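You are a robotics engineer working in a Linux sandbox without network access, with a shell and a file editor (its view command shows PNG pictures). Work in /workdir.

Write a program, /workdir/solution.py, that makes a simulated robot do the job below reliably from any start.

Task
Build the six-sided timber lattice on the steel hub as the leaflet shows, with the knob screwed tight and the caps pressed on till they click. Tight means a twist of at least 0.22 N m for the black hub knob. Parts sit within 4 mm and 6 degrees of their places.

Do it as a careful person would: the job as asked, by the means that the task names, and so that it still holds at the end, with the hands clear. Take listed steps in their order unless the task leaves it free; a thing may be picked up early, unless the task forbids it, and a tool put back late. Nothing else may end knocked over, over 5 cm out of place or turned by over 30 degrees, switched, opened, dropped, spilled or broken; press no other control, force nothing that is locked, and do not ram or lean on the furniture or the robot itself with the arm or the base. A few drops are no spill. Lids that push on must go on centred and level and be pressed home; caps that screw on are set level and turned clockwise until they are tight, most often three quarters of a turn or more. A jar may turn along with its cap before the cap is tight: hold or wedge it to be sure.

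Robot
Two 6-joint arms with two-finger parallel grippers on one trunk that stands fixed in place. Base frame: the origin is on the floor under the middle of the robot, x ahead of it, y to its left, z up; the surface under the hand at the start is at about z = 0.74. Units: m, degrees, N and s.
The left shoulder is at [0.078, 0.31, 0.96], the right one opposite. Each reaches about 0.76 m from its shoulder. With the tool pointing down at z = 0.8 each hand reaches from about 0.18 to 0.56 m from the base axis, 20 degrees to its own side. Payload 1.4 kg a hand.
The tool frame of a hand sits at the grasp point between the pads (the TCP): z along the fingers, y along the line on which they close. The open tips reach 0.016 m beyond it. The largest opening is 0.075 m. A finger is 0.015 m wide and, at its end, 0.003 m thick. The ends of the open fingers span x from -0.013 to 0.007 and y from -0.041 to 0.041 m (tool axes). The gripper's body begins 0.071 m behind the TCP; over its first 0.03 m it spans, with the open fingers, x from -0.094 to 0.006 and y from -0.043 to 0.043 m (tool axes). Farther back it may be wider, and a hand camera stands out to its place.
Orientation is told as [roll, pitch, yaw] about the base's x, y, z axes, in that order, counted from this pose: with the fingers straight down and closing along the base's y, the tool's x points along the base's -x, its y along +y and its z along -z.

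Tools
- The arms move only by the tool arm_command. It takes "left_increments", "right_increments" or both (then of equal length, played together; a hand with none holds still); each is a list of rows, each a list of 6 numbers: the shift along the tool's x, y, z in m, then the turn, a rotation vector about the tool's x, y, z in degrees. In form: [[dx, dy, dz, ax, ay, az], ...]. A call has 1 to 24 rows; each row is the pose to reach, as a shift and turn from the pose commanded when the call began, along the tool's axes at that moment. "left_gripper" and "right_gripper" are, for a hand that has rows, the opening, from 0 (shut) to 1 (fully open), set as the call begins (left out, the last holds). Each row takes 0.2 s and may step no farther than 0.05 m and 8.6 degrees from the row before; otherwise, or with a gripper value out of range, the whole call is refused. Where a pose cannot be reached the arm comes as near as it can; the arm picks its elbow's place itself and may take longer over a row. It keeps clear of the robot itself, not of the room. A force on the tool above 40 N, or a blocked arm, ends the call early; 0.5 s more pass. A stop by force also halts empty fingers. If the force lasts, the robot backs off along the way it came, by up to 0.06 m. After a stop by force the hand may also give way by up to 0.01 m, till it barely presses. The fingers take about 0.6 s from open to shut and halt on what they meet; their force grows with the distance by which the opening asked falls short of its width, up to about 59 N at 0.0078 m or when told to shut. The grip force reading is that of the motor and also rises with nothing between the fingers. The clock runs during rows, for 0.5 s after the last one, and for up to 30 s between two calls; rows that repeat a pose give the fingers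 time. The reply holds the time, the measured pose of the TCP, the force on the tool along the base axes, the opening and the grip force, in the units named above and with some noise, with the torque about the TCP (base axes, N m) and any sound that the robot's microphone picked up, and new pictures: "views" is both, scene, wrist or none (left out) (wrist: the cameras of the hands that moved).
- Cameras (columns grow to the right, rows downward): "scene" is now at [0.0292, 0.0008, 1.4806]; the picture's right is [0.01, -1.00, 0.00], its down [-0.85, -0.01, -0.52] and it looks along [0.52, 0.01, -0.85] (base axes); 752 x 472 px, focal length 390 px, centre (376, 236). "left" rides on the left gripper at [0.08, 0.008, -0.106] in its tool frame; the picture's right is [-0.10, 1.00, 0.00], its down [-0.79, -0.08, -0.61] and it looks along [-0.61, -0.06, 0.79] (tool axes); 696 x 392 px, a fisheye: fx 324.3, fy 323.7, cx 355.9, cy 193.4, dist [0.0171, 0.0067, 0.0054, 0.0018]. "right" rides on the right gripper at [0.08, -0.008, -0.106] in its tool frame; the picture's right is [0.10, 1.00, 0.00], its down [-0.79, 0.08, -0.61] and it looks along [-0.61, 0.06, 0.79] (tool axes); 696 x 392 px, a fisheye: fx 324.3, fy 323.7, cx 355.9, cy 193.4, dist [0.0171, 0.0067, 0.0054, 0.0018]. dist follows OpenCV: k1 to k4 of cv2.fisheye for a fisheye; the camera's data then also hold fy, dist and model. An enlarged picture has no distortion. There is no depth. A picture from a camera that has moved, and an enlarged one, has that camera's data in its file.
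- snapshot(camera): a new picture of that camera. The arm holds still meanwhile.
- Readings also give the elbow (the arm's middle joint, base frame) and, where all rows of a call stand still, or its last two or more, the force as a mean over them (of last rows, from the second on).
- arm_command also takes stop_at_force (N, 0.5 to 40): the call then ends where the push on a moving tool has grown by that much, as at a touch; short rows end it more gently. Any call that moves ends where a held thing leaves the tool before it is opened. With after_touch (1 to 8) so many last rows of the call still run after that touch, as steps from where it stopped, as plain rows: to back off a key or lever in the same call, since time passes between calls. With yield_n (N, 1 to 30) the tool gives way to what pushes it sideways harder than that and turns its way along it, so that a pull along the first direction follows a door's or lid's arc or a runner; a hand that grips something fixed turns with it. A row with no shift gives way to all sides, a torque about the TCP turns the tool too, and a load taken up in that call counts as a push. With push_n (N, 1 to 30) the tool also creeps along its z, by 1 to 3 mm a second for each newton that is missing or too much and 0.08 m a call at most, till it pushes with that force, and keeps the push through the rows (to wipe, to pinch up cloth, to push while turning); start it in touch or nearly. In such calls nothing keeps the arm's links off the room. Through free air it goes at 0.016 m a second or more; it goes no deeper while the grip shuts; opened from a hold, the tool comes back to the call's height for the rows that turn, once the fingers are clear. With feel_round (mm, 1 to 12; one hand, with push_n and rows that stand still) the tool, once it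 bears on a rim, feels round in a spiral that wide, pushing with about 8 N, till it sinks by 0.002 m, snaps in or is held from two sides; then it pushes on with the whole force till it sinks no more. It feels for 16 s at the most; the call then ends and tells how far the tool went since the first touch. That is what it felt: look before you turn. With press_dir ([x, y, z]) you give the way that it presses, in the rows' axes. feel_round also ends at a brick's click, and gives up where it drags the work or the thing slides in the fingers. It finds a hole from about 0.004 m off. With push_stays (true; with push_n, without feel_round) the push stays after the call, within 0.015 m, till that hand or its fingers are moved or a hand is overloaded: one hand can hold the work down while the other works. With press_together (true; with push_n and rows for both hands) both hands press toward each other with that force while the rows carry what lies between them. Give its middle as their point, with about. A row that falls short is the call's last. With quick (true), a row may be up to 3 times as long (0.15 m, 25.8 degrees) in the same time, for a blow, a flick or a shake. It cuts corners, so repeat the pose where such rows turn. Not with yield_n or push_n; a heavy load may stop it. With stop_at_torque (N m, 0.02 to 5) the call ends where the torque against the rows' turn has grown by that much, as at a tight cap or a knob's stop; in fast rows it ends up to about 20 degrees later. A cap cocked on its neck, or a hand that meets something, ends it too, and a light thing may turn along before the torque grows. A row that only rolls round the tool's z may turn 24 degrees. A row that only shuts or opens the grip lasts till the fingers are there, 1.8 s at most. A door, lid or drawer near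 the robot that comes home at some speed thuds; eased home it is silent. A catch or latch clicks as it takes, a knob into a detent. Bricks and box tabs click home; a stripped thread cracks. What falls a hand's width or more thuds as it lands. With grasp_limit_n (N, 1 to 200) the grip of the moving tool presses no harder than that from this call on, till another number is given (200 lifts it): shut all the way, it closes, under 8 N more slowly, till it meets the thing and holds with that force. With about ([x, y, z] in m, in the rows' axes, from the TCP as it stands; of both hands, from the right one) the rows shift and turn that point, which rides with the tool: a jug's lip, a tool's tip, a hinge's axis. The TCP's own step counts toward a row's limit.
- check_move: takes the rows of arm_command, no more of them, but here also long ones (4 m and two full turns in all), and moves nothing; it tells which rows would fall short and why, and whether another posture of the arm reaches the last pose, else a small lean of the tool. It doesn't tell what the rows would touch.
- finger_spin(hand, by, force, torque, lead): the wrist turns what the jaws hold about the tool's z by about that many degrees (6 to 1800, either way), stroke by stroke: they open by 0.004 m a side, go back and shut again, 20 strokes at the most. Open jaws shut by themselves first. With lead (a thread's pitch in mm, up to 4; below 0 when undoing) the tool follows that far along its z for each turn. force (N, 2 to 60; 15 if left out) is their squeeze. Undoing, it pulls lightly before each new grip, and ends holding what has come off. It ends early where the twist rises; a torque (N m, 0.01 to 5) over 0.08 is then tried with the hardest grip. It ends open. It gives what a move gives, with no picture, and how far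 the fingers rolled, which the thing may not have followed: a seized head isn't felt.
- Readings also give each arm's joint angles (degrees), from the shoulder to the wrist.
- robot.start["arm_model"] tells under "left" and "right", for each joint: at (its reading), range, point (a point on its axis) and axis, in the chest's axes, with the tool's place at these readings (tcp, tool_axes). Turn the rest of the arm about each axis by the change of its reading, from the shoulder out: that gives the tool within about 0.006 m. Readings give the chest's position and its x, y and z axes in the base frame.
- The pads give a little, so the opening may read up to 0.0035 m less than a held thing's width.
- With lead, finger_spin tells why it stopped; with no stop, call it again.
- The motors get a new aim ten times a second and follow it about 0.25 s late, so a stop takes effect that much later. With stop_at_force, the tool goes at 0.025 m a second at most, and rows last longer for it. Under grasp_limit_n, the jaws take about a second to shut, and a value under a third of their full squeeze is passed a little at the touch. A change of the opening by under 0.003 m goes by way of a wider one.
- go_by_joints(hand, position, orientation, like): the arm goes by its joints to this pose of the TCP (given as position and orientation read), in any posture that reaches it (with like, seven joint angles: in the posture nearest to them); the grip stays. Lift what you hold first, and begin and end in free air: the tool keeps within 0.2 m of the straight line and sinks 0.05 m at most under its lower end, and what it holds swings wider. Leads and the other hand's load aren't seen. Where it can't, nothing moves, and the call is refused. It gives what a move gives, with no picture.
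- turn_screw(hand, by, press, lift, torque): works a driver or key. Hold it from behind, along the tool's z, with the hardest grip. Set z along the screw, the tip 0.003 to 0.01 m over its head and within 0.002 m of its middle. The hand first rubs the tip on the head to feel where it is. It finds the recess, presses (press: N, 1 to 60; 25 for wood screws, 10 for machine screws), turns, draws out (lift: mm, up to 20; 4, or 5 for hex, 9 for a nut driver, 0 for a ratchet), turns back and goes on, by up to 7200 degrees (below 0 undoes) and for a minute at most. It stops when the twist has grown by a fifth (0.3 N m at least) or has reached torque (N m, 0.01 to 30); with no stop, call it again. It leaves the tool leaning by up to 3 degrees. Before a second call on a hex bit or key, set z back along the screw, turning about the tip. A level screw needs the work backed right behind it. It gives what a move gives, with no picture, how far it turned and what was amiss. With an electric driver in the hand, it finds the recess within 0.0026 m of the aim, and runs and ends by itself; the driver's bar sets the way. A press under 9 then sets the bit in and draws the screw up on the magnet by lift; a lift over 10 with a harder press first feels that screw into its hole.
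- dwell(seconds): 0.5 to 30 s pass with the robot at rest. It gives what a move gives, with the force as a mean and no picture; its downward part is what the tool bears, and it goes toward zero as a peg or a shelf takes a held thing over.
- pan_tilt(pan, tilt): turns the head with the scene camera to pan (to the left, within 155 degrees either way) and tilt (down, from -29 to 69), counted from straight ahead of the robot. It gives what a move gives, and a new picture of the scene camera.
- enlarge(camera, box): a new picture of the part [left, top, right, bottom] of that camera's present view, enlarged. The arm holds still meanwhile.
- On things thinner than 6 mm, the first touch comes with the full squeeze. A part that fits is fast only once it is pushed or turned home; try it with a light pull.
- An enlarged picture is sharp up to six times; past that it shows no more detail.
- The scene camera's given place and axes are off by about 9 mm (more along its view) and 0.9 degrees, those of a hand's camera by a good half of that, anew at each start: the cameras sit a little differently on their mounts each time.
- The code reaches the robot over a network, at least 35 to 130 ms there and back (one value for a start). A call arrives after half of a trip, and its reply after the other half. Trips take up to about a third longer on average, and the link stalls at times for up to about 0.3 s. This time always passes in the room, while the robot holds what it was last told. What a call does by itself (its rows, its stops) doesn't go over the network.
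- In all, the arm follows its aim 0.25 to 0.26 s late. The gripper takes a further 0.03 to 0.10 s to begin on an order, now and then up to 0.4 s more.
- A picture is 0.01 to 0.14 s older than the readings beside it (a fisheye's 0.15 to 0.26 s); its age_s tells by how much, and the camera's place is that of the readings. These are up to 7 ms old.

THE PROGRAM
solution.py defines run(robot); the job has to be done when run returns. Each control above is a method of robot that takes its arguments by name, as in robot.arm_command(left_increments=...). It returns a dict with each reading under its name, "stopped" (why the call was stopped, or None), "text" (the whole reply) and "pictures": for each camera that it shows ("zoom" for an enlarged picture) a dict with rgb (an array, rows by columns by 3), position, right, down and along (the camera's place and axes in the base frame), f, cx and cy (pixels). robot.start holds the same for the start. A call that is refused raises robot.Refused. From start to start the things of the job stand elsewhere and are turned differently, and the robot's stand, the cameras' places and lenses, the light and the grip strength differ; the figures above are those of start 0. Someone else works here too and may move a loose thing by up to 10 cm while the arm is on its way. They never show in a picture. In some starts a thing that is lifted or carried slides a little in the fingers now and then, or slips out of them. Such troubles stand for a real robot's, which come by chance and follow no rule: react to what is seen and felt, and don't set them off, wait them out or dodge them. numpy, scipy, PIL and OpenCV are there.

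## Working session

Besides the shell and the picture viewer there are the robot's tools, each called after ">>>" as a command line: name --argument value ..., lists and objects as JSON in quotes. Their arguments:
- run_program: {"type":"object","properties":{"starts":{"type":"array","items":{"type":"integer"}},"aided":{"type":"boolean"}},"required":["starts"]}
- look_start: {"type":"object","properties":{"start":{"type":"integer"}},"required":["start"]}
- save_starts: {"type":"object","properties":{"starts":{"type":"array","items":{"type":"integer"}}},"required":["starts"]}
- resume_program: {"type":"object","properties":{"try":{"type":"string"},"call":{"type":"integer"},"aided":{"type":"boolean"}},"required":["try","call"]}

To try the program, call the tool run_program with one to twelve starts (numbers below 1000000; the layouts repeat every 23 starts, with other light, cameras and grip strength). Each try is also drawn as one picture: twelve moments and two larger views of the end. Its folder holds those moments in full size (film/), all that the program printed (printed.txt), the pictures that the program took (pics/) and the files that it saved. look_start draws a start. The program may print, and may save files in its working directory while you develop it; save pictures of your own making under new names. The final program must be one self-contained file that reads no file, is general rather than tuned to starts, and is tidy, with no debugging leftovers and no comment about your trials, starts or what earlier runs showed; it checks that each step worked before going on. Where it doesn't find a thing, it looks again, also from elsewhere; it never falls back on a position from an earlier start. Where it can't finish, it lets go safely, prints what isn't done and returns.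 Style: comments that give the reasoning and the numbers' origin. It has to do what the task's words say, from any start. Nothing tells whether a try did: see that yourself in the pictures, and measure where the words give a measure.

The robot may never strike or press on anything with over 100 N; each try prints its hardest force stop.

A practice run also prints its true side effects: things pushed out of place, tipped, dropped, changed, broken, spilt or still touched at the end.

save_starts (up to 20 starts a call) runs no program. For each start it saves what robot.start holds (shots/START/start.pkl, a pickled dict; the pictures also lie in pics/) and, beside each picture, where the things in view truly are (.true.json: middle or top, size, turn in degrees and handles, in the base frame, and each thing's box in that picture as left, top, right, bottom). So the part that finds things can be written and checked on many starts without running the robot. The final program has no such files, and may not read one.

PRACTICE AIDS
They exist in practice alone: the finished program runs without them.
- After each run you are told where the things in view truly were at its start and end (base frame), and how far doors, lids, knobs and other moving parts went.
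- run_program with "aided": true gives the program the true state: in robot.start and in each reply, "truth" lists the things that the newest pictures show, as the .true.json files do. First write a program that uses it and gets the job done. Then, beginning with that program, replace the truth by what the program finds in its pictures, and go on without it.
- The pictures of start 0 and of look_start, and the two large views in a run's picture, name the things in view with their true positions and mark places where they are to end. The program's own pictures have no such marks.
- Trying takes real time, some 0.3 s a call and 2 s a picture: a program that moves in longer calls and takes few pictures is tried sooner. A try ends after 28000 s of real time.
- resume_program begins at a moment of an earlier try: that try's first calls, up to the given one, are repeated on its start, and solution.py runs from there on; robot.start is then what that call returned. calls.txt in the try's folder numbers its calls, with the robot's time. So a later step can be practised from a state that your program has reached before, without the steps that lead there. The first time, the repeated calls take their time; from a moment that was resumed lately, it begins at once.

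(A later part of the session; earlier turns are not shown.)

```bash
cd /workdir; cat src/a00* src/a10* src/a20* src/a25*
```

```text
import contextlib
import itertools

import cv2
import numpy as np
from scipy import ndimage
from scipy.optimize import linear_sum_assignment
from scipy.spatial import ConvexHull
from scipy.spatial.transform import Rotation


# ----------------------------------------------------------------------------
# Poses (4 x 4 matrices)
# ----------------------------------------------------------------------------

X, Y, UP = np.eye(3)
FINGERS_DOWN = np.diag([-1.0, 1.0, -1.0])   # the tool's axes at roll = pitch = yaw = 0
MM, DEG = 1e-3, np.pi / 180


def pose(rotation=None, position=(0, 0, 0)):
    result = np.eye(4)
    if rotation is not None:
        result[:3, :3] = rotation
    result[:3, 3] = position
    return result


def inverse(T):
    return pose(T[:3, :3].T, -T[:3, :3].T @ T[:3, 3])


def apply(T, points):
    """Points moved by one pose, or by each of a stack of poses."""
    points = np.asarray(points, float)
    origin = T[..., :3, 3] if T.ndim == 2 else T[:, None, :3, 3]
    return points @ np.swapaxes(T[..., :3, :3], -1, -2) + origin


def turn(vector):
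    return cv2.Rodrigues(np.asarray(vector, float))[0]


def turn_vector(rotation):
    return Rotation.from_matrix(rotation).as_rotvec()


def flat(x, y, yaw=0.0, z=0.0):
    """A level pose, or a stack of them."""
    x, y, yaw, z = np.broadcast_arrays(x, y, yaw, z)
    result = np.tile(np.eye(4), x.shape + (1, 1))
    result[..., 0, 0] = result[..., 1, 1] = np.cos(yaw)
    result[..., 1, 0], result[..., 0, 1] = np.sin(yaw), -np.sin(yaw)
    result[..., :3, 3] = np.stack([x, y, z], -1)
    return result


def shift(x=0.0, y=0.0, z=0.0):
    return flat(x, y, 0.0, z)


def spin(angle):
    return flat(0.0, 0.0, angle)


def heading(T):
    return np.arctan2(T[..., 1, 0], T[..., 0, 0])


def lean_of(T):
    return np.arccos(np.clip(T[2, 2], -1, 1))


def wrap(angle, period=2 * np.pi):
    return (angle + period / 2) % period - period / 2


def unit(v):
    v = np.asarray(v, float)
    return v / np.maximum(np.linalg.norm(v, axis=-1, keepdims=True), 1e-12)


def norm(v):
    return np.linalg.norm(v, axis=-1)


def ramp(value, low, high):
    return np.clip((value - low) / (high - low), 0, 1)


def grid(*axes):
    """All combinations of these values, as one array for each axis."""
    return [values.ravel() for values in np.meshgrid(*axes, indexing="ij")]


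def stepped(step):
    """The pose of a shift step[:3] and a turn step[3:]."""
    return pose(turn(step[3:]), step[:3])


def step_of(T):
    return np.r_[T[:3, 3], turn_vector(T[:3, :3])]


def between(a, b, part):
    """The pose that far on the straight way from a to b."""
    return a @ stepped(part * step_of(inverse(a) @ b))


def twist(T):
    """Turns a small step along T's own axes into one along and about the base's axes."""
    result = np.zeros((6, 6))
    result[:3, :3] = result[3:, 3:] = T[:3, :3]
    result[:3, 3:] = np.cross(T[:3, 3], T[:3, :3].T).T
    return result


def spread(shifts, turns):
    """Six standard deviations, given in mm and degrees."""
    return np.r_[np.ones(3) * shifts * MM, np.ones(3) * turns * DEG]


# ----------------------------------------------------------------------------
# Shapes: the edges that a camera can see, and the solids that hide them
# ----------------------------------------------------------------------------

class Shape:
    """Sample points along a thing's edges, each with its tangent and its two faces."""

    SPACING = 2 * MM

    def __init__(self):
        self.samples = []    # rows: point, tangent, normal, normal, weight, toned
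        self.rods = []       # upright cylinders, whose outline depends on the view
        self.solids = []     # convex bodies, as planes
        self.corners = []    # the same, as corners
        self.toned = True    # whether what is added now has the thing's main colour

    def line(self, a, b, one, other, weight=1.0, count=None):
        a, b = np.array(a, float), np.array(b, float)
        count = count or max(1, round(norm(b - a) / self.SPACING))
        for part in (np.arange(count) + 0.75) / (count + 0.5):
            self.samples.append(np.r_[a + part * (b - a), unit(b - a), one, other, weight, self.toned])

    def ring(self, x, y, radius, z, one, other, weight=1.0, count=20, arc=(0, 2 * np.pi)):
        """A level circle; the faces' normals are given as (outward, upward)."""
        for angle in arc[0] + (np.arange(count) + 0.5) / count * (arc[1] - arc[0]):
            out = np.array([np.cos(angle), np.sin(angle), 0])
            self.samples.append(np.r_[np.array([x, y, z]) + radius * out, np.cross(UP, out),
                                      unit(one[0] * out + one[1] * UP),
                                      unit(other[0] * out + other[1] * UP), weight, self.toned])

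    def hull(self, corners):
        self.corners.append(np.array(corners, float))
        self.solids.append(np.unique(ConvexHull(corners).equations.round(7), axis=0) * [1, 1, 1, -1])

    def prism(self, outline, bottom, top):
        self.hull([(x, y, z) for x, y in outline for z in (bottom, top)])

    def block(self, x0, x1, half, bottom, top):
        self.prism(itertools.product((x0, x1), (-half, half)), bottom, top)

    def rod(self, x, y, radius, bottom, top, weight=1.0, count=6):
        angles = np.arange(12) * np.pi / 6
        self.prism(np.c_[x + radius * np.cos(angles), y + radius * np.sin(angles)], bottom, top)
        for part in (np.arange(count) + 0.75) / (count + 0.5):
            self.rods.append([x, y, bottom + part * (top - bottom), radius, weight, self.toned])

    def pin(self, x, y, bottom, top, chamfer, weight=1.0, count=6):
        """A rod with a chamfered end."""
        self.rod(x, y, PIN_RADIUS, bottom, top - chamfer, weight, count)
        self.ring(x, y, PIN_RADIUS, top - chamfer, (1, 0), (1, 1), weight, 16)
        self.ring(x, y, PIN_RADIUS - chamfer, top, (1, 1), (0, 1), weight / 2, 10)

    def done(self):
        self.samples = np.array(self.samples).reshape(-1, 14)
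        self.rods = np.array(self.rods).reshape(-1, 6)
        self.fine = np.r_[self.samples[:, 13], np.tile(self.rods[:, 5], 2)] == 0
        corners = np.vstack(self.corners)
        self.points = np.vstack([corners[::1 + len(corners) // 60], self.samples[::6, :3]])
        self.middle = (corners.min(0) + corners.max(0)) / 2
        self.radius = norm(corners - self.middle).max()
        return self

    def edges(self, eye):
        """Points, tangents, outward directions (zero unless the point is on the rim of the
        main colour), weights and whether they face the eye, all in the thing's own frame."""
        point, tangent, one, other, weight, toned = np.split(self.samples, [3, 6, 9, 12, 13], axis=1)
        sight = unit(eye - point)
        a, b = (one * sight).sum(1), (other * sight).sum(1)
        # Beside a face that is seen edge-on there are two edges in one place.
        facing = np.maximum(a, b) > 0.12
        outward = (one + other) * toned * (np.minimum(a, b) < 0)[:, None]
        toward = eye[:2] - self.rods[:, :2]
        distance = np.maximum(norm(toward), 1e-6)
        half = np.arccos(np.clip(self.rods[:, 3] / distance, 0, 1))
        angle = np.tile(np.arctan2(toward[:, 1], toward[:, 0]), 2) + np.r_[half, -half]
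        side = np.c_[np.cos(angle), np.sin(angle), 0 * angle]
        rods = np.tile(self.rods, (2, 1))
        return (np.vstack([point, rods[:, :3] + side * rods[:, 3:4]]),
                np.vstack([tangent, 0 * side + UP]), np.vstack([outward, side * rods[:, 5:]]),
                np.r_[weight[:, 0], rods[:, 4]], np.r_[facing, np.tile(distance > 0.02, 2)])

    def gap(self, points):
        """About how far these points (own frame) are outside the thing; never more than they are."""
        return np.min([(points @ planes[:, :3].T - planes[:, 3]).max(1) for planes in self.solids], axis=0)

    def hides(self, eye, points, grow):
        """Which of these points (own frame) lie behind the thing, grown by that much."""
        hidden = np.zeros(len(points), bool)
        near = np.flatnonzero(norm(np.cross(unit(points - eye), self.middle - eye)) < self.radius + grow)
        sight = eye - points[near]
        # The first 4 mm don't count: they lie in the point's own countersink or seat.
        first = 4 * MM / norm(sight)
        for planes in self.solids if len(near) else ():
            rate = sight @ planes[:, :3].T
            room = planes[:, 3] + grow - points[near] @ planes[:, :3].T
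            limit = room / np.where(np.abs(rate) < 1e-12, 1e-12, rate)
            enter = np.where(rate <= -1e-12, limit, -np.inf).max(1)
            leave = np.where(rate > -1e-12, limit, np.inf).min(1)
            hidden[near] |= np.minimum(leave, 1) > np.maximum(enter, first)
        return hidden


# ----------------------------------------------------------------------------
# The parts. Sizes are measured from enlarged pictures of them; a part's frame
# lies in the middle of its underside, with x along it.
# ----------------------------------------------------------------------------

TABLE = 0.74
PIN_RADIUS = 4 * MM                                   # pegs, stud and pins alike
HUB_RADIUS, PEG_CIRCLE, PEG_TOP, STUD_TOP = 50 * MM, 37 * MM, 23.4 * MM, 40.3 * MM
SPOKE_HEIGHT, SPOKE_HOLE, SPOKE_PIN, PIN_TOP = 27.5 * MM, -56 * MM, 52 * MM, 59.2 * MM
LATH_HEIGHT, LATH_HOLE = 10.6 * MM, 72.5 * MM
CAP_HEIGHT, CAP_SEAT = 14.8 * MM, 51 * MM             # the latter: a cap's rim over the bench
KNOB_HEIGHT = 24 * MM
SPOKE_CIRCLE = PEG_CIRCLE - SPOKE_HOLE                # the mounted spokes' middles
PIN_CIRCLE = SPOKE_CIRCLE + SPOKE_PIN
LATTICE_RADIUS = 165 * MM


def hub_shape():
    shape, disc, wedge = Shape(), 7.3 * MM, 16.2 * MM
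    shape.rod(0, 0, HUB_RADIUS, 0, disc, count=2)
    shape.ring(0, 0, 49.8 * MM, disc, (1, 0), (0, 1), 1, 120)
    shape.toned = False
    shape.rod(0, 0, 9 * MM, disc, PEG_TOP, 0.7)
    shape.ring(0, 0, 9 * MM, PEG_TOP, (1, 0), (0, 1), 1, 28)
    shape.pin(0, 0, PEG_TOP, STUD_TOP, 1 * MM)
    outline = MM * np.array([(26.7, -1.9, 0), (47.05, -13.65, 0), (47.05, 13.65, 0), (26.7, 1.9, 0)])
    for angle in np.arange(6) * 60 * DEG:
        shape.pin(*apply(spin(angle), PEG_CIRCLE * X)[:2], 12 * MM, PEG_TOP, 1.25 * MM, 0.7, 4)
        corners = apply(spin(angle + 30 * DEG), outline)
        shape.prism(corners[:, :2], disc, wedge)
        for a, b in zip(corners, np.roll(corners, -1, 0)):
            shape.line(a + wedge * UP, b + wedge * UP, UP, unit(np.cross(b - a, UP)))
    return shape.done()


def spoke_shape():
    """A bar, stepped at the hole's end to lie on the hub's disc, with a pin at the other."""
    shape, end, side, top = Shape(), 71 * MM, 11 * MM, SPOKE_HEIGHT
    step, under = -41 * MM, 8.1 * MM
    shape.block(-end, end, side, under, top)
    shape.block(step, end, side, 0, under)
    for way, bottom in ((-1, under), (1, 0)):
        y = way * side
        shape.line((-end, y, top), (end, y, top), UP, way * Y, 1, 50)
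        shape.line((step, y, 0), (end, y, 0), -UP, way * Y, 0.5, 35)
        shape.line((-end, y, under), (step, y, under), -UP, way * Y, 0.5, 10)
        shape.line((step, y, 0), (step, y, under), -X, way * Y, 0.5, 3)
        x = way * end
        shape.line((x, -side, top), (x, side, top), UP, way * X)
        shape.line((x, -side, bottom), (x, side, bottom), -UP, way * X, 0.5)
        for across in (-1, 1):
            shape.line((x, across * side, bottom), (x, across * side, top), way * X, across * Y)
    shape.toned = False
    shape.ring(SPOKE_HOLE, 0, 4.45 * MM, top - 0.5 * MM, (-1, 0.9), (0, 1), 1.2, 24)
    shape.pin(SPOKE_PIN, 0, top, PIN_TOP, 1.6 * MM, 1, 12)
    return shape.done()


def lath_shape():
    """A slat with round corners and a countersunk hole at each end."""
    shape, end, side, corner = Shape(), 86.4 * MM, 12 * MM, 5 * MM
    shape.block(corner / 3 - end, end - corner / 3, side, 0, LATH_HEIGHT)
    for z, up, weight in ((LATH_HEIGHT, 1, 1), (0, -1, 0.5)):
        for way in (-1, 1):
            shape.line((corner - end, way * side, z), (end - corner, way * side, z), up * UP, way * Y, weight, 55)
            shape.line((way * end, corner - side, z), (way * end, side - corner, z), up * UP, way * X, weight)
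        for quarter, (x, y) in enumerate(((1, 1), (-1, 1), (-1, -1), (1, -1))):
            shape.ring(x * (end - corner), y * (side - corner), corner, z, (1, 0), (0, up), weight, 4,
                       (quarter * np.pi / 2, (quarter + 1) * np.pi / 2))
    shape.toned = False
    for x in (-LATH_HOLE, LATH_HOLE):
        shape.ring(x, 0, 5.8 * MM, LATH_HEIGHT, (0, 1), (0, 1), 0.6, 24)
        shape.ring(x, 0, 4.5 * MM, LATH_HEIGHT - 1.4 * MM, (-1, 0.9), (-1, 0.9), 1, 24)
    return shape.done()


def cap_shape():
    shape, radius, shoulder = Shape(), 9.5 * MM, 11.4 * MM
    shape.rod(0, 0, radius, 0, shoulder)
    shape.rod(0, 0, 8 * MM, shoulder, CAP_HEIGHT, count=0)
    shape.ring(0, 0, radius, 0, (1, 0), (0, -1), 0.8, 36)
    shape.ring(0, 0, radius, shoulder, (1, 0), (1, 0.45), 0.5, 36)
    shape.ring(0, 0, 8 * MM, CAP_HEIGHT, (1, 0.45), (0, 1), 1, 36)
    return shape.done()


def knob_shape():
    """A flange, a neck, and a grip with six lobes, one of them along x."""
    shape, radius, flange, under, shoulder = Shape(), 29 * MM, 5 * MM, 14 * MM, 22 * MM
    shape.rod(0, 0, radius, 0, flange, count=1)
    shape.ring(0, 0, radius, 0, (1, 0), (0, -1), 1, 80)
    shape.ring(0, 0, radius, flange, (1, 0), (0, 1), 0.3, 80)
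    angles = np.arange(66) * 2 * np.pi / 66
    lobes = apply(spin(angles), [X])[:, 0] * (20.4 + 1.45 * np.cos(6 * angles))[:, None] * MM
    shape.prism(lobes[::11, :2] * 0.99, under, KNOB_HEIGHT - MM)
    shape.toned = False
    for a, b in zip(lobes, np.roll(lobes, -1, 0)):
        out = unit(np.cross(b - a, UP))
        shape.line(a + under * UP, b + under * UP, out, -UP, 0.3)
        shape.line(a + shoulder * UP, b + shoulder * UP, out, unit(out + UP), 0.7)
    return shape.done()


class Kind:
    """What all parts of one kind share."""

    def __init__(self, name, count, mass, shape, period, core, hem, yaws=(0,)):
        self.name, self.count, self.mass, self.shape = name, count, mass, shape
        self.ways = [spin(yaw * DEG) for yaw in yaws]   # what its colour leaves open
        self.turns = spin(np.arange(0, 359.9 * DEG, period or 15 * DEG))
        self.period = period     # the turn after which it looks the same; 0 if it is round
        self.core = core * MM    # points well inside it
        self.hem = hem * MM      # points round it that it doesn't cover, seen from up to 45 degrees


def box_points(xs, ys, zs):
    return np.transpose(grid(xs, ys, zs)).astype(float)


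def circle_points(radius, z, count=12):
    angles = np.arange(count) * 2 * np.pi / count
    return np.c_[radius * np.cos(angles), radius * np.sin(angles), np.full(count, z)]


HUB = Kind("hub", 1, 0.65, hub_shape(), 60 * DEG,
           np.vstack([circle_points(46, 6, 24), circle_points(25, 10)]), circle_points(60, 5, 24),
           yaws=range(0, 60, 12))
SPOKE = Kind("spoke", 6, 0.06, spoke_shape(), 360 * DEG,
             box_points(np.linspace(-67, 67, 9), (-7, 7), (9, 23)),
             np.vstack([box_points((-60, -20, 20, 60), (-27, 27), (14,)), box_points((-87, 87), (-6, 0, 6), (14,))]),
             yaws=(0, 180))
KNOB = Kind("knob", 1, 0.04, knob_shape(), 60 * DEG,
            np.vstack([circle_points(25, 3, 18), circle_points(12, 12, 6)]), circle_points(40, 8, 18),
            yaws=range(0, 60, 12))
LATH = Kind("lath", 6, 0.025, lath_shape(), 180 * DEG,
            box_points((-82, -58, -40, -20, 0, 20, 40, 58, 82), (-8, 0, 8), (7,)),
            np.vstack([box_points((-70, -25, 25, 70), (-21, 21), (5,)), box_points((-96, 96), (-6, 0, 6), (5,))]))
CAP = Kind("cap", 6, 0.003, cap_shape(), 0,
           np.vstack([circle_points(5, 4, 6), circle_points(5, 11, 6)]), circle_points(18, 7))
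KINDS = HUB, SPOKE, KNOB, LATH, CAP
HOLES = {SPOKE: [SPOKE_HOLE * X], KNOB: [0 * X], LATH: [LATH_HOLE * X, -LATH_HOLE * X], CAP: [0 * X]}


# The hand, in its tool frame, from pictures of it and from the data sheet. A finger is a
# triangular plate, upright in front and slanting away behind; y counts from its pad.
FINGER_FRONT = MM * np.array([(6.3, 2.9, 16), (6.4, 5.6, 0), (7.3, 7.7, -14), (6.6, 14.8, -29), (6.9, 21.2, -45)])
FINGER_BACK = MM * np.array([(-4.8, 0.1, 16), (-11.8, 0, 8), (-19.5, 0.2, 0), (-44, 0.9, -15)])
FINGER_TIP = 16 * MM
FULL_OPENING = 75 * MM


def finger_shape(side):
    shape, mirror = Shape(), np.array([1, side, 1])
    front, back = FINGER_FRONT * mirror, FINGER_BACK * mirror
    tip = front[0] * (1, 0, 1)
    for edge, other in ((front, side * Y - X), (back, 2 * side * Y - X)):
        for a, b in zip(edge, edge[1:]):
            shape.line(a, b, X, other)
    shape.line(tip, front[0], X, UP, 3, 3)
    shape.line(tip, back[0], -side * Y, UP)
    root = MM * mirror * np.array([(6.5, 0, -70), (6.5, 23.5, -52), (6.5, 23.5, -70), (-94, 0, -48), (-94, 23.5, -70)])
    shape.hull(np.vstack([tip, front[:3], back[:3], front[2] * (1, 0, 1)]))
    shape.hull(np.vstack([front[2:], back[2:], front[2] * (1, 0, 1), root]))
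    return shape.done()


def palm_shape():
    shape = Shape()
    shape.block(-94 * MM, 8 * MM, 60 * MM, -100 * MM, -58 * MM)
    return shape.done()


FINGERS = [Kind("finger", 2, 0, finger_shape(side), 0, np.zeros(3), np.zeros(3)) for side in (-1, 1)]
PALM = palm_shape()


def hand_points():
    """Points on the hand's outside: x, y, z, and their shift along y for each unit of opening."""
    depths = np.array([16, 12, 8, 3, -3, -10, -18, -27, -36, -46])
    thickness = np.interp(-depths * MM, -FINGER_FRONT[:, 2], FINGER_FRONT[:, 1]) / MM
    back = np.interp(-depths, (-16, 0, 29, 46), (-7, -26, -64, -94))
    points = [(x, side * y, z, side / 2) for side in (-1, 1) for z, outer, behind in zip(depths, thickness, back)
              for x in (6.5, behind) for y in (0, outer)]
    points += [(x, side * y, z, side / 2) for side in (-1, 1) for x, z in ((0, 16), (-38, -9), (-48, -17), (-58, -25))
               for y in (0, np.interp(-z, -depths, thickness))]
    palm, wrist = box_points((-94, -60, -26, 8), (-60, -30, 0, 30, 60), (-58,)), box_points((-94, 8), (-45, 45), (-100, -170))
    camera = box_points((64, 96), (-26, 0, 26), (-96, -130))
    points += [(*point, 0) for point in np.vstack([palm, wrist, camera])]
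    return np.array(points) * (MM, MM, MM, 1)


HAND_POINTS = hand_points()
```

```bash
cd /workdir; cat src/a30* 
```

```text
# ----------------------------------------------------------------------------
# Pictures
# ----------------------------------------------------------------------------

class Picture:
    """A picture with its lens; the pose is the one that the robot reports."""

    def __init__(self, data):
        self.height, self.width = data["rgb"].shape[:2]
        self.focal = np.array([data["f"], data.get("fy", data["f"])])
        self.dist = np.array(data["dist"]) if data.get("model") == "fisheye" else None
        # The centre is told from the picture's corner, and pixels are indexed by their middles.
        self.centre = np.array([data["cx"], data["cy"]]) - 0.5
        u, _, vt = np.linalg.svd(np.c_[data["right"], data["down"], data["along"]])
        self.pose = pose(u @ vt, data["position"])
        self.colour = cv2.GaussianBlur(data["rgb"].astype(np.float32), (0, 0), 0.8)
        # Ratios of the channels hardly change with shade, and a colour cast only shifts them.
        red, green, blue = cv2.split(np.log(self.colour + 6))
        self.hues = np.dstack([red - blue, green - (red + blue) / 2, (red + green + blue) / 3])
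        self.tones = {}

    def bend(self, angle):
        return angle * (1 + sum(k * angle ** (2 * i + 2) for i, k in enumerate(self.dist)))

    def project(self, points):
        """Pixels of points given in the camera's frame."""
        if self.dist is None:
            plane = points[..., :2] / np.maximum(points[..., 2:], 1e-3)
        else:
            off = np.maximum(norm(points[..., :2])[..., None], 1e-9)
            plane = points[..., :2] / off * self.bend(np.arctan2(off, points[..., 2:]))
        return plane * self.focal + self.centre

    def ground(self, camera, pixels, height=TABLE):
        """Where these pixels' rays meet a level plane (very far off, if they don't)."""
        plane = (np.asarray(pixels, float) - self.centre) / self.focal
        depth = np.ones_like(plane[..., :1])
        if self.dist is not None:
            bent = np.maximum(norm(plane)[..., None], 1e-9)
            angle = bent.copy()
            for _ in range(8):
                angle -= 0.9 * (self.bend(angle) - bent)
            plane, depth = plane / bent * np.sin(angle), np.cos(angle)
        rays = np.concatenate([plane, depth], -1) @ camera[:3, :3].T
        return camera[:3, 3] + rays * (height - camera[2, 3]) / np.minimum(rays[..., 2:], -1e-3)

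    def inside(self, pixels, margin=3):
        good = ((pixels >= margin) & (pixels < np.array([self.width, self.height]) - margin)).all(-1)
        if self.dist is not None:   # the fisheye's corners may be black from 1.1 focal lengths
            good &= norm((pixels - self.centre) / self.focal) < 1.06
        return good

    def sample(self, image, pixels):
        """The image at a 2-dimensional array of pixels."""
        pixels = np.asarray(pixels, np.float32)
        return np.concatenate([cv2.remap(image, rows, None, cv2.INTER_LINEAR, borderMode=cv2.BORDER_REPLICATE)
                               for rows in np.array_split(pixels, 1 + len(pixels) // 30000)])

    def bench_hues(self, camera, known):
        """The bench's colour: that of the bluest of what lies at its height in front of the robot."""
        hues = self.hues[2::5, 2::5].reshape(-1, 3)
        if known is None:
            rows, columns = grid(np.arange(2, self.height, 5), np.arange(2, self.width, 5))
            x, y, _ = self.ground(camera, np.c_[columns, rows]).T
            hues = hues[(x > 0.3) & (x < 0.8) & (abs(y) < 0.36)]
            return np.median(hues[hues[:, 0] < np.percentile(hues[:, 0], 10) + 0.1], axis=0)
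        alike = (abs(hues[:, :2] - known[:2]) < (0.08, 0.05)).all(1)
        return np.r_[known[:2], np.median(hues[alike, 2])] if alike.mean() > 0.03 else known

    def classify(self, bench):
        """Maps, 0 to 1, of where each kind's colour is. Against the blue bench, the first hue
        is 0.2 for all that is grey or black, 0.7 to 0.8 for wood and 1.4 for the caps; the
        second is 0.07 for the laths, -0.05 for the spokes and 0.15 for the green bench next door."""
        warm, green, light = cv2.split((self.hues - bench).astype(np.float32))
        orange = ramp(warm, 0.92, 1.2)
        wood = ramp(warm, 0.3, 0.55) * (1 - orange)
        pale = wood * ramp(green, -0.02, 0.04)
        grey = ramp(warm, 0.06, 0.15) * ramp(warm, 0.42, 0.28)
        black = grey * ramp(light, -0.1, -0.45)
        self.tones = {"bench": ramp(warm, 0.12, 0.07) * ramp(green, 0.09, 0.05), "hub": grey, "knob": black,
                      "finger": grey * ramp(light, 0.1, -0.2), "spoke": wood - pale, "lath": pale, "cap": orange}

    def tone(self, kind, blur):
        key = kind.name, round(blur * 2)
        if key not in self.tones:
            self.tones[key] = cv2.GaussianBlur(self.tones[kind.name], (0, 0), max(key[1] / 2, 0.5))
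        return self.tones[key]


class Outline:
    """The visible edge points of one thing in one picture."""

    def __init__(self, picture, camera, kind, place, others=(), limit=300):
        self.picture, self.kind = picture, kind
        to_camera = inverse(camera) @ place
        eye = inverse(to_camera)[:3, 3]
        point, tangent, outward, weight, good = kind.shape.edges(eye)
        index = np.flatnonzero(good)
        index = index[~kind.shape.hides(eye, point[index], -0.3 * MM)]
        whole = len(index)
        seen = apply(to_camera, point)
        index = index[(seen[index, 2] > 0.02) & picture.inside(picture.project(seen[index]))]
        for other, where in others if len(index) else ():
            to_other = inverse(where) @ place
            index = index[~other.hides(apply(to_other, eye), apply(to_other, point[index]), 0.7 * MM)]
        self.share = len(index) / max(whole, 1)
        pixel = picture.project(seen[index])
        along = picture.project(apply(to_camera, point[index] + MM * tangent[index])) - pixel
        scale = picture.focal[0] * MM / norm(seen[index])
        # An edge that points at the camera has no direction in the picture, and samples
        # that lie within 2.5 pixels of each other tell the same.
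        keep = np.flatnonzero(norm(along) > 0.25 * scale)
        keep = keep[np.sort(np.unique(np.round(pixel[keep] / 2.5) @ (1, 4096), return_index=True)[1])]
        if len(keep) > limit:
            keep = keep[np.linspace(0, len(keep) - 1, limit).astype(int)]
        self.point, self.weight, self.pixel = point[index[keep]], weight[index[keep]], pixel[keep]
        self.fine = kind.shape.fine[index[keep]]
        self.scale = picture.focal[0] * MM / norm(apply(to_camera, kind.shape.middle))   # pixels a mm
        normal = unit(along[keep]) @ np.array([[0.0, 1.0], [-1.0, 0.0]])
        out = picture.project(apply(to_camera, self.point + MM * outward[index[keep]])) - self.pixel
        out = (out * normal).sum(1)
        self.normal = normal * np.where(out < 0, -1, 1)[:, None]
        self.rim = np.abs(out) > 1e-6
        self.follow(camera, place)

    def __len__(self):
        return len(self.point)

    def follow(self, camera, place):
        """Project the points anew, with their pixels' change for a twist of the thing."""
        points = apply(place, self.point)
        seen = apply(inverse(camera), points)
        self.pixel = self.picture.project(seen)
        moved = self.picture.project(seen[:, None] + 1e-5 * camera[:3, :3])
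        rate = np.swapaxes(moved - self.pixel[:, None], 1, 2) / 1e-5
        self.flow = np.concatenate([rate, np.cross(points[:, None], rate)], 2)
        self.across = (self.flow * self.normal[..., None]).sum(1)

    def contrast(self, reach):
        """Across each point, -reach to reach pixels: how steep the picture is, and how much
        (0 to 1) that looks like this edge."""
        steps = np.arange(-reach - 2, reach + 3)
        along = self.normal @ np.array([[0.0, 1.0], [-1.0, 0.0]])
        line = self.pixel[:, None] + steps[:, None] * self.normal[:, None]
        colour = sum(self.picture.sample(self.picture.colour, line + k * along[:, None]) for k in (-1.2, 0, 1.2)) / 3
        grey, warmth = colour.mean(2), colour[..., 0] - colour[..., 2]
        steep = np.hypot(grey[:, 3:-1] - grey[:, 1:-3], 0.7 * (warmth[:, 3:-1] - warmth[:, 1:-3]))
        # At the rim the thing's colour ends; a shadow's edge or a neighbour's doesn't do that.
        tone = self.picture.sample(self.picture.tone(self.kind, 0.5), line)
        ends = np.where(self.rim[:, None], np.clip(0.7 + 2 * (tone[:, :-4] - tone[:, 4:]), 0.1, 2.5), 1)
        strength = ends * steep / (0.08 * grey[:, 2:-2] + 2.5)
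        return steep, strength / (1 + strength)

    def match(self, reach):
        """Find for each point the edge that it most likely is, to a fraction of a pixel."""
        steep, likeness = self.contrast(reach + 1)
        before, here, after = steep[:, :-2], steep[:, 1:-1], steep[:, 2:]
        steps = np.arange(-reach, reach + 1)
        likeness = likeness[:, 1:-1] * ((here >= before) & (here > after))
        best = (likeness * np.exp(-0.8 * (steps / reach) ** 2)).argmax(1)
        pick = np.arange(len(self)), best
        curve = np.minimum(before[pick] - 2 * here[pick] + after[pick], -1e-6)
        offset = steps[best] + np.clip(0.5 * (before[pick] - after[pick]) / curve, -0.5, 0.5)
        self.target = self.pixel + offset[:, None] * self.normal
        self.trust = ramp(likeness[pick], 0.2, 0.6)

    def misfit(self):
        return ((self.pixel - self.target) * self.normal).sum(1)

    def evidence(self, tolerance):
        """Normal equations for a twist of the thing; far-off points are taken for strays."""
        misfit = self.misfit()
        weight = self.weight * self.trust / (1 + (misfit / tolerance) ** 2) ** 2
        # A point is good to half a pixel, but more than some 100 only repeat each other's errors.
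        weight *= 4 / (1 + weight.sum() / 100)
        # Blur and shade shift the whole rim in or out, by some 0.4 pixels: solve for that, too.
        rates = np.c_[self.across, self.rim]
        H, g = rates.T @ (rates * weight[:, None]), rates.T @ (weight * misfit)
        H[6, 6] += 1 / 0.4 ** 2
        return H[:6, :6] - np.outer(H[:6, 6], H[6, :6]) / H[6, 6], g[:6] - H[:6, 6] * g[6] / H[6, 6]

    def judge(self, place):
        """Quality is the share of the points that lie on edges. Those that tell the place along
        the thing and those that tell it across count apart: a bar's long sides alone prove little.
        Detail counts the points on pins and holes that do, which tell a thing's ends apart."""
        hit = ramp(self.trust, 0, 0.5) * ramp(np.abs(self.misfit()) / max(1, 0.35 * self.scale), 1.6, 0.8)
        tells = self.weight[:, None] * (self.across[:, :3] @ place[:3, :2]) ** 2
        # Where one way is hardly seen, it is judged by all of the points.
        tells += 0.02 * tells.sum(1, keepdims=True)
        self.quality = (hit @ tells / tells.sum(0)).min()
        self.detail = (hit[self.fine].sum() + 2) / (self.fine.sum() + 4)
```

```bash
cd /workdir; cat src/a40*
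```

```text
# ----------------------------------------------------------------------------
# What is known: one Kalman filter over the parts' poses and the errors of arms and cameras
# ----------------------------------------------------------------------------

FREE = 1e3   # a standard deviation that says nothing


class Belief:
    def __init__(self):
        self.x, self.P = np.zeros(0), np.zeros((0, 0))

    def add(self, sigma):
        """Make room for more unknowns, and tell their indices."""
        old, new = len(self.x), len(sigma)
        self.x, self.P = np.pad(self.x, (0, new)), np.pad(self.P, (0, new))
        index = np.arange(old, old + new)
        self.P[index, index] = np.square(sigma)
        return index

    def fade(self, index, sigma, kept):
        """Let these unknowns drift back toward a fresh draw of that spread."""
        self.x[index] *= kept
        self.P[index] *= kept
        self.P[:, index] *= kept
        self.P[index, index] += (1 - kept ** 2) * np.square(sigma)

    def solve(self, J, H, g, x):
        """The state and covariance after evidence H, g (normal equations) on J x, taken at x."""
        PJ = self.P @ J.T
        gain = np.linalg.solve((np.eye(len(H)) + H @ J @ PJ).T, PJ.T).T
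        P = self.P - gain @ H @ PJ.T
        return self.x + gain @ (H @ J @ (x - self.x) - g), (P + P.T) / 2


class Frame:
    """A pose that is uncertain relative to its parent: None (the room), an arm or another frame."""

    def __init__(self, belief, anchor, parent=None, sigma=(0,) * 6):
        self.belief, self.anchor, self.parent = belief, anchor, parent
        self.index = belief.add(sigma)

    def locate(self, x):
        """The pose for this state, and its twist for a change of the state."""
        T, J = locate(self.parent, x)
        T, J = T @ self.anchor @ stepped(x[self.index]), J.copy()
        J[:, self.index] += twist(T)
        return T, J

    @property
    def pose(self):
        return self.locate(self.belief.x)[0]

    @property
    def local(self):
        return self.anchor @ stepped(self.belief.x[self.index])

    def put(self, local, parent, sigma=(0,) * 6):
        """Forget all that was known of this pose."""
        self.anchor, self.parent = local, parent
        self.belief.fade(self.index, 0.0, 0.0)
        self.loosen(sigma, level=True)

    def loosen(self, sigma, level=False, about=(0, 0, 0)):
        """It may have moved by about that much, turning about a point of its own: along its own
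        axes, or with level, the base's."""
        self.anchor = self.local
        self.belief.x[self.index] = 0
        axes = twist(pose(self.pose[:3, :3].T if level else None, about))
        self.belief.P[np.ix_(self.index, self.index)] += axes @ np.diag(np.square(sigma)) @ axes.T

    def hand_over(self, parent):
        """Ride on another parent from now on, from the same place and with the same doubts."""
        belief = self.belief
        (T, J), (base, base_J) = self.locate(belief.x), locate(parent, belief.x)
        change = np.eye(len(belief.x))
        change[self.index] = np.linalg.solve(twist(T), J - base_J)
        belief.P = change @ belief.P @ change.T
        belief.x[self.index] = 0
        self.anchor, self.parent = inverse(base) @ T, parent

    def assume(self, local, sigma):
        """Take it as known, to sigma along local's axes, that the pose on the parent is local."""
        belief = self.belief
        J = np.zeros((6, len(belief.x)))
        J[:, self.index] = np.eye(6)
        H = np.diag(1 / np.square(sigma))
        belief.x, belief.P = belief.solve(J, H, H @ step_of(inverse(local) @ self.local), belief.x)


def locate(frame, x):
    return (np.eye(4), np.zeros((6, len(x)))) if frame is None else frame.locate(x)


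class Part(Frame):
    def __init__(self, belief, kind):
        super().__init__(belief, np.eye(4))
        self.kind = kind
        self.known = False   # whether it has been found
        self.seat = None     # its place in the lattice, once it sits there
        self.snags = []      # the arms and grasps with which a move of it has failed


def climb(score, size, rounds, random):
    """Maximise score over a standard normal of that size, by sampling ever closer round the best."""
    mean, root = np.zeros(size), np.eye(size)
    for level in rounds:
        tries = mean + random.standard_normal((min(400 * size, 3000), size)) @ root.T
        best = tries[np.argsort(0.004 * np.square(tries).sum(1) - score(tries, level))[:15 + 3 * size]]
        mean = best[:8].mean(0)
        root = np.linalg.cholesky(np.atleast_2d(np.cov(best.T)) * 1.5 + 1e-8 * np.eye(size))
    return mean


class Sight:
    """A picture in which things are fitted; what fits goes into the belief."""

    GOOD = 0.5   # true fits have 0.6 to 0.95 of their points on edges, false ones under 0.4

    def __init__(self, picture, camera, things, screens):
        self.picture, self.camera, self.belief = picture, camera, camera.belief
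        self.things = things       # all that may be in view
        self.screens = screens     # the frames and shapes of what only hides things
        self.random = np.random.default_rng(0)

    def bodies(self, x):
        """The shape and pose of all that may hide something."""
        shapes = {thing: thing.kind.shape for thing in self.things} | self.screens
        return {frame: (shape, frame.locate(x)[0]) for frame, shape in shapes.items()}

    def outlines(self, things, x):
        camera, bodies = self.camera.locate(x)[0], self.bodies(x)
        return {thing: Outline(self.picture, camera, thing.kind, thing.locate(x)[0],
                               [body for other, body in bodies.items() if other is not thing])
                for thing in things}

    def lacks(self, part):
        """Whether the part's place is in plain view, and its colour isn't there."""
        camera, points = self.camera.pose, apply(part.pose, part.kind.core)
        seen = apply(inverse(camera), points)
        pixels = self.picture.project(seen)
        clear = (seen[:, 2] > 0.02) & self.picture.inside(pixels)
        for other, (shape, place) in self.bodies(self.belief.x).items():
            if other is not part:
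                clear &= ~shape.hides(apply(inverse(place), camera[:3, 3]), apply(inverse(place), points), 2 * MM)
        return clear.mean() > 0.3 and self.picture.sample(self.picture.tone(part.kind, 0.5), pixels[None, clear]).mean() < 0.4

    def visible(self, things):
        """The outlines of those things of which enough should show for a fit."""
        camera = inverse(self.camera.pose)
        ahead = [thing for thing in things if (camera @ thing.pose)[2, 3] > 0]
        return {thing: o for thing, o in self.outlines(ahead, self.belief.x).items() if len(o) >= 20 and o.share > 0.2}

    def follow(self, outlines, x):
        """Bring the outlines up to this state; tell each thing's twist against the camera."""
        camera, camera_J = self.camera.locate(x)
        rates = []
        for thing, outline in outlines.items():
            place, J = thing.locate(x)
            outline.follow(camera, place)
            rates.append(J - camera_J)
        return rates

    def doubts(self, flow, root):
        """The main ways (columns) in which the state may be off so that it shows in the pixels."""
        _, sizes, ways = np.linalg.svd(flow @ root / np.sqrt(len(flow)), full_matrices=False)
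        return root @ ways[:min(9, (sizes > 0.35).sum())].T, norm(sizes)

    def search(self, outlines):
        """A state under which the outlines lie within a pixel or two of where they belong."""
        values, vectors = np.linalg.eigh(self.belief.P)
        root, x = vectors * np.sqrt(np.maximum(values, 0)), self.belief.x
        for coarse in (True, True, False):
            rates = self.follow(outlines, x)
            ways, doubt = self.doubts(np.vstack([o.across @ J for o, J in zip(outlines.values(), rates)]), root)
            if coarse and doubt > 4:
                x = x + ways @ self.by_colour(outlines, [J @ ways for J in rates], doubt)
                root = root * max(0.2, 3 / doubt)
            elif not coarse and ways.size:
                x = x + ways @ self.by_edges(outlines, [J @ ways for J in rates], doubt)
        return x

    def by_colour(self, outlines, rates, doubt):
        """Slide the rims until each thing's colour is inside of them and not outside."""
        rims = []
        for outline, rate in zip(outlines.values(), rates):
            rim = np.flatnonzero(outline.rim)
            rim = rim[::1 + len(rim) * len(outlines) // 200]
            if len(rim):
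                rims.append((outline, rim, (outline.flow[rim] @ rate).reshape(-1, rate.shape[1]).T))

        def score(tries, reach):
            total = np.zeros(len(tries))
            for outline, rim, flow in rims:
                width = min(reach, 8 * outline.scale)   # no part is thinner than 16 mm, as seen
                pixels = outline.pixel[rim] + (tries @ flow).reshape(len(tries), -1, 2)
                tone, step = self.picture.tone(outline.kind, reach * 0.6), width * outline.normal[rim]
                total += (self.picture.sample(tone, pixels - step) - self.picture.sample(tone, pixels + step)).mean(1)
            return total / max(len(rims), 1)

        return climb(score, rates[0].shape[1], np.geomspace(np.clip(doubt / 2.5, 2.5, 12), 2, 5), self.random)

    def by_edges(self, outlines, rates, doubt):
        """Slide the outlines until most of their points lie on edges."""
        reach = int(np.clip(3.5 * doubt, 4, 16))
        every = 1 + sum(map(len, outlines.values())) // 400
        likeness = np.vstack([outline.contrast(reach)[1] for outline in outlines.values()])[::every]
        across = np.vstack([o.across @ rate for o, rate in zip(outlines.values(), rates)])[::every]
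        weight = np.concatenate([outline.weight for outline in outlines.values()])[::every]
        likeness = np.pad(likeness, ((0, 0), (1, 1)), constant_values=0.1)

        def score(tries, blur):
            columns = np.clip(np.rint(tries @ across.T).astype(int) + reach + 1, 0, 2 * reach + 2)
            smooth = ndimage.gaussian_filter1d(likeness, blur, axis=1, mode="nearest")
            return smooth[np.arange(len(weight)), columns] @ weight / weight.sum()

        return climb(score, across.shape[1], (1.2, 0.8, 0.4), self.random)

    def refine(self, outlines, x, reaches):
        """Pull the outlines onto their edges; tell the state and its covariance."""
        for reach in reaches:
            for step in range(2):
                rates = self.follow(outlines, x)
                H, g = np.zeros((6 * len(rates),) * 2), np.zeros(6 * len(rates))
                for k, (thing, outline) in enumerate(outlines.items()):
                    if step == 0:
                        outline.match(round(reach * max(1, outline.scale / 3)))
                    own_H, own_g = outline.evidence(reach / 2 * max(1, outline.scale / 3))
                    # Lens and model are good to 0.15 % of the distance and 0.2 degrees, no more.
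                    place = thing.locate(x)[0]
                    distance = norm(place[:3, 3] - self.camera.locate(x)[0][:3, 3])
                    floor = twist(place) * spread(1.5 * distance, 0.2)
                    damping = np.linalg.inv(np.eye(6) + own_H @ floor @ floor.T)
                    rows = slice(6 * k, 6 * k + 6)
                    H[rows, rows], g[rows] = damping @ own_H, damping @ own_g
                x, P = self.belief.solve(np.vstack(rates), H, g, x)
        self.follow(outlines, x)
        return x, P

    def trial(self, things):
        """Fit these together, and tell the state, its covariance and the outlines that fit."""
        outlines = {thing: o for thing, o in self.outlines(things, self.belief.x).items() if len(o) >= 10}
        if not outlines:
            return self.belief.x, self.belief.P, {}
        x = self.search(outlines)
        outlines = {thing: o for thing, o in self.outlines(things, x).items() if len(o) >= 10}
        for reaches in ((3, 2.5, 2), (2,), (2,)):
            if not outlines:
                break
            x, P = self.refine(outlines, x, reaches)
            for thing, outline in outlines.items():
                outline.judge(thing.locate(x)[0])
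            good = {thing: outline for thing, outline in outlines.items() if outline.quality >= self.GOOD}
            if len(good) == len(outlines):
                return x, P, good
            outlines = good
        return self.belief.x, self.belief.P, {}

    def fit(self, things, least=1):
        """Fit these together; if at least so many fit, believe it and tell which."""
        x, P, good = self.trial(things)
        if len(good) < least:
            return {}
        self.belief.x, self.belief.P = x, P
        return good

    def track(self, things, frame, sigmas, least=1, level=True):
        """Fit these, granting that frame has moved by the first of sigmas that makes them fit."""
        for sigma in sigmas:
            frame.loosen(np.zeros(6))
            before = self.belief.P.copy()
            frame.loosen(sigma, level)
            good = self.fit(things, least)
            if good:
                return good
            self.belief.P = before
        return {}

    def adopt(self, part, place, angle):
        """Forget where a part was, and take it to lie on the bench where this picture shows it."""
        part.put(place, None, sliding(100, angle))
        belief = self.belief
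        camera, camera_J = self.camera.locate(belief.x)
        J = np.linalg.solve(twist(shift(*place[:3, 3])), part.locate(belief.x)[1] - camera_J)[:3]
        ray = unit(place[:3, 3] - camera[:3, 3])
        # Colour alone places a thing to some 3 mm across the line of sight.
        belief.x, belief.P = belief.solve(J, (np.eye(3) - np.outer(ray, ray)) / (3 * MM) ** 2, np.zeros(3), belief.x)

    def identify(self, part, place):
        """Fit a part that was spotted there, each way round that it may lie; tell if one fits."""
        belief, fits = self.belief, []
        before = belief.x, belief.P
        for way in part.kind.ways:
            belief.x, belief.P = before[0].copy(), before[1].copy()
            self.adopt(part, place @ way, 5 if part.kind.period else 0)
            x, P, good = self.trial([part])
            if good:
                fits.append((good[part].quality + good[part].detail, x, P, part.anchor))
        belief.x, belief.P = before
        if fits:
            _, belief.x, belief.P, part.anchor = max(fits, key=lambda fit: fit[0])
        part.known = bool(fits)
        return part.known

    def spot(self, kind, allowed, count):
        """Up to count places on the bench where the kind's colour fills its shape and ends round it."""
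        picture, camera = self.picture, self.camera.pose
        tone = picture.tone(kind, 0.5).copy()

        def erase(shape, place):
            for corners in shape.corners:
                seen = apply(inverse(camera) @ place, corners)
                if seen[:, 2].min() > 0.01:
                    rim = cv2.convexHull(np.rint(picture.project(seen)).astype(np.int32))
                    cv2.fillConvexPoly(tone, rim, 0)
                    cv2.polylines(tone, [rim], True, 0, 2)

        def score(places):
            pixels = picture.project(apply(inverse(camera) @ flat(*places.T, TABLE), np.vstack([kind.core, kind.hem])))
            tones = picture.sample(tone, pixels) * picture.inside(pixels, 0)
            return tones[:, :len(kind.core)].mean(1) - tones[:, len(kind.core):].mean(1)

        for shape, place in self.bodies(self.belief.x).values():
            erase(shape, place)
        seeds = picture.ground(camera, np.argwhere(tone > 0.5)[:, ::-1], TABLE + kind.core[:, 2].mean())[:, :2]
        seeds = np.unique(np.rint(seeds[allowed(seeds, camera)] / (5 * MM)), axis=0) * 5 * MM
        yaws = np.arange(0, np.pi, 7.5 * DEG) if kind.period >= np.pi else np.zeros(1)
        places, found = np.c_[np.repeat(seeds, len(yaws), 0), np.tile(yaws, len(seeds))], []
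        while len(found) < count and len(places):
            scores = score(places)
            best, steps = places[scores.argmax()], np.array([3 * MM, 3 * MM, 4 * DEG * (len(yaws) > 1)])
            if scores.max() < 0.35:
                break
            tries = best + self.random.standard_normal((400, 3)) * steps
            found.append(flat(*tries[np.argsort(-score(tries))[:20]].mean(0), TABLE))
            erase(kind.shape, found[-1])
            places = places[(scores > 0.15) & (norm(places[:, :2] - best[:2]) > 15 * MM)]
        return found


def sliding(distance, angle):
    """The spread (mm, degrees) of something that stays flat on what it lies on."""
    return spread(np.array([distance, distance, 0]), np.array([0, 0, angle]))
```

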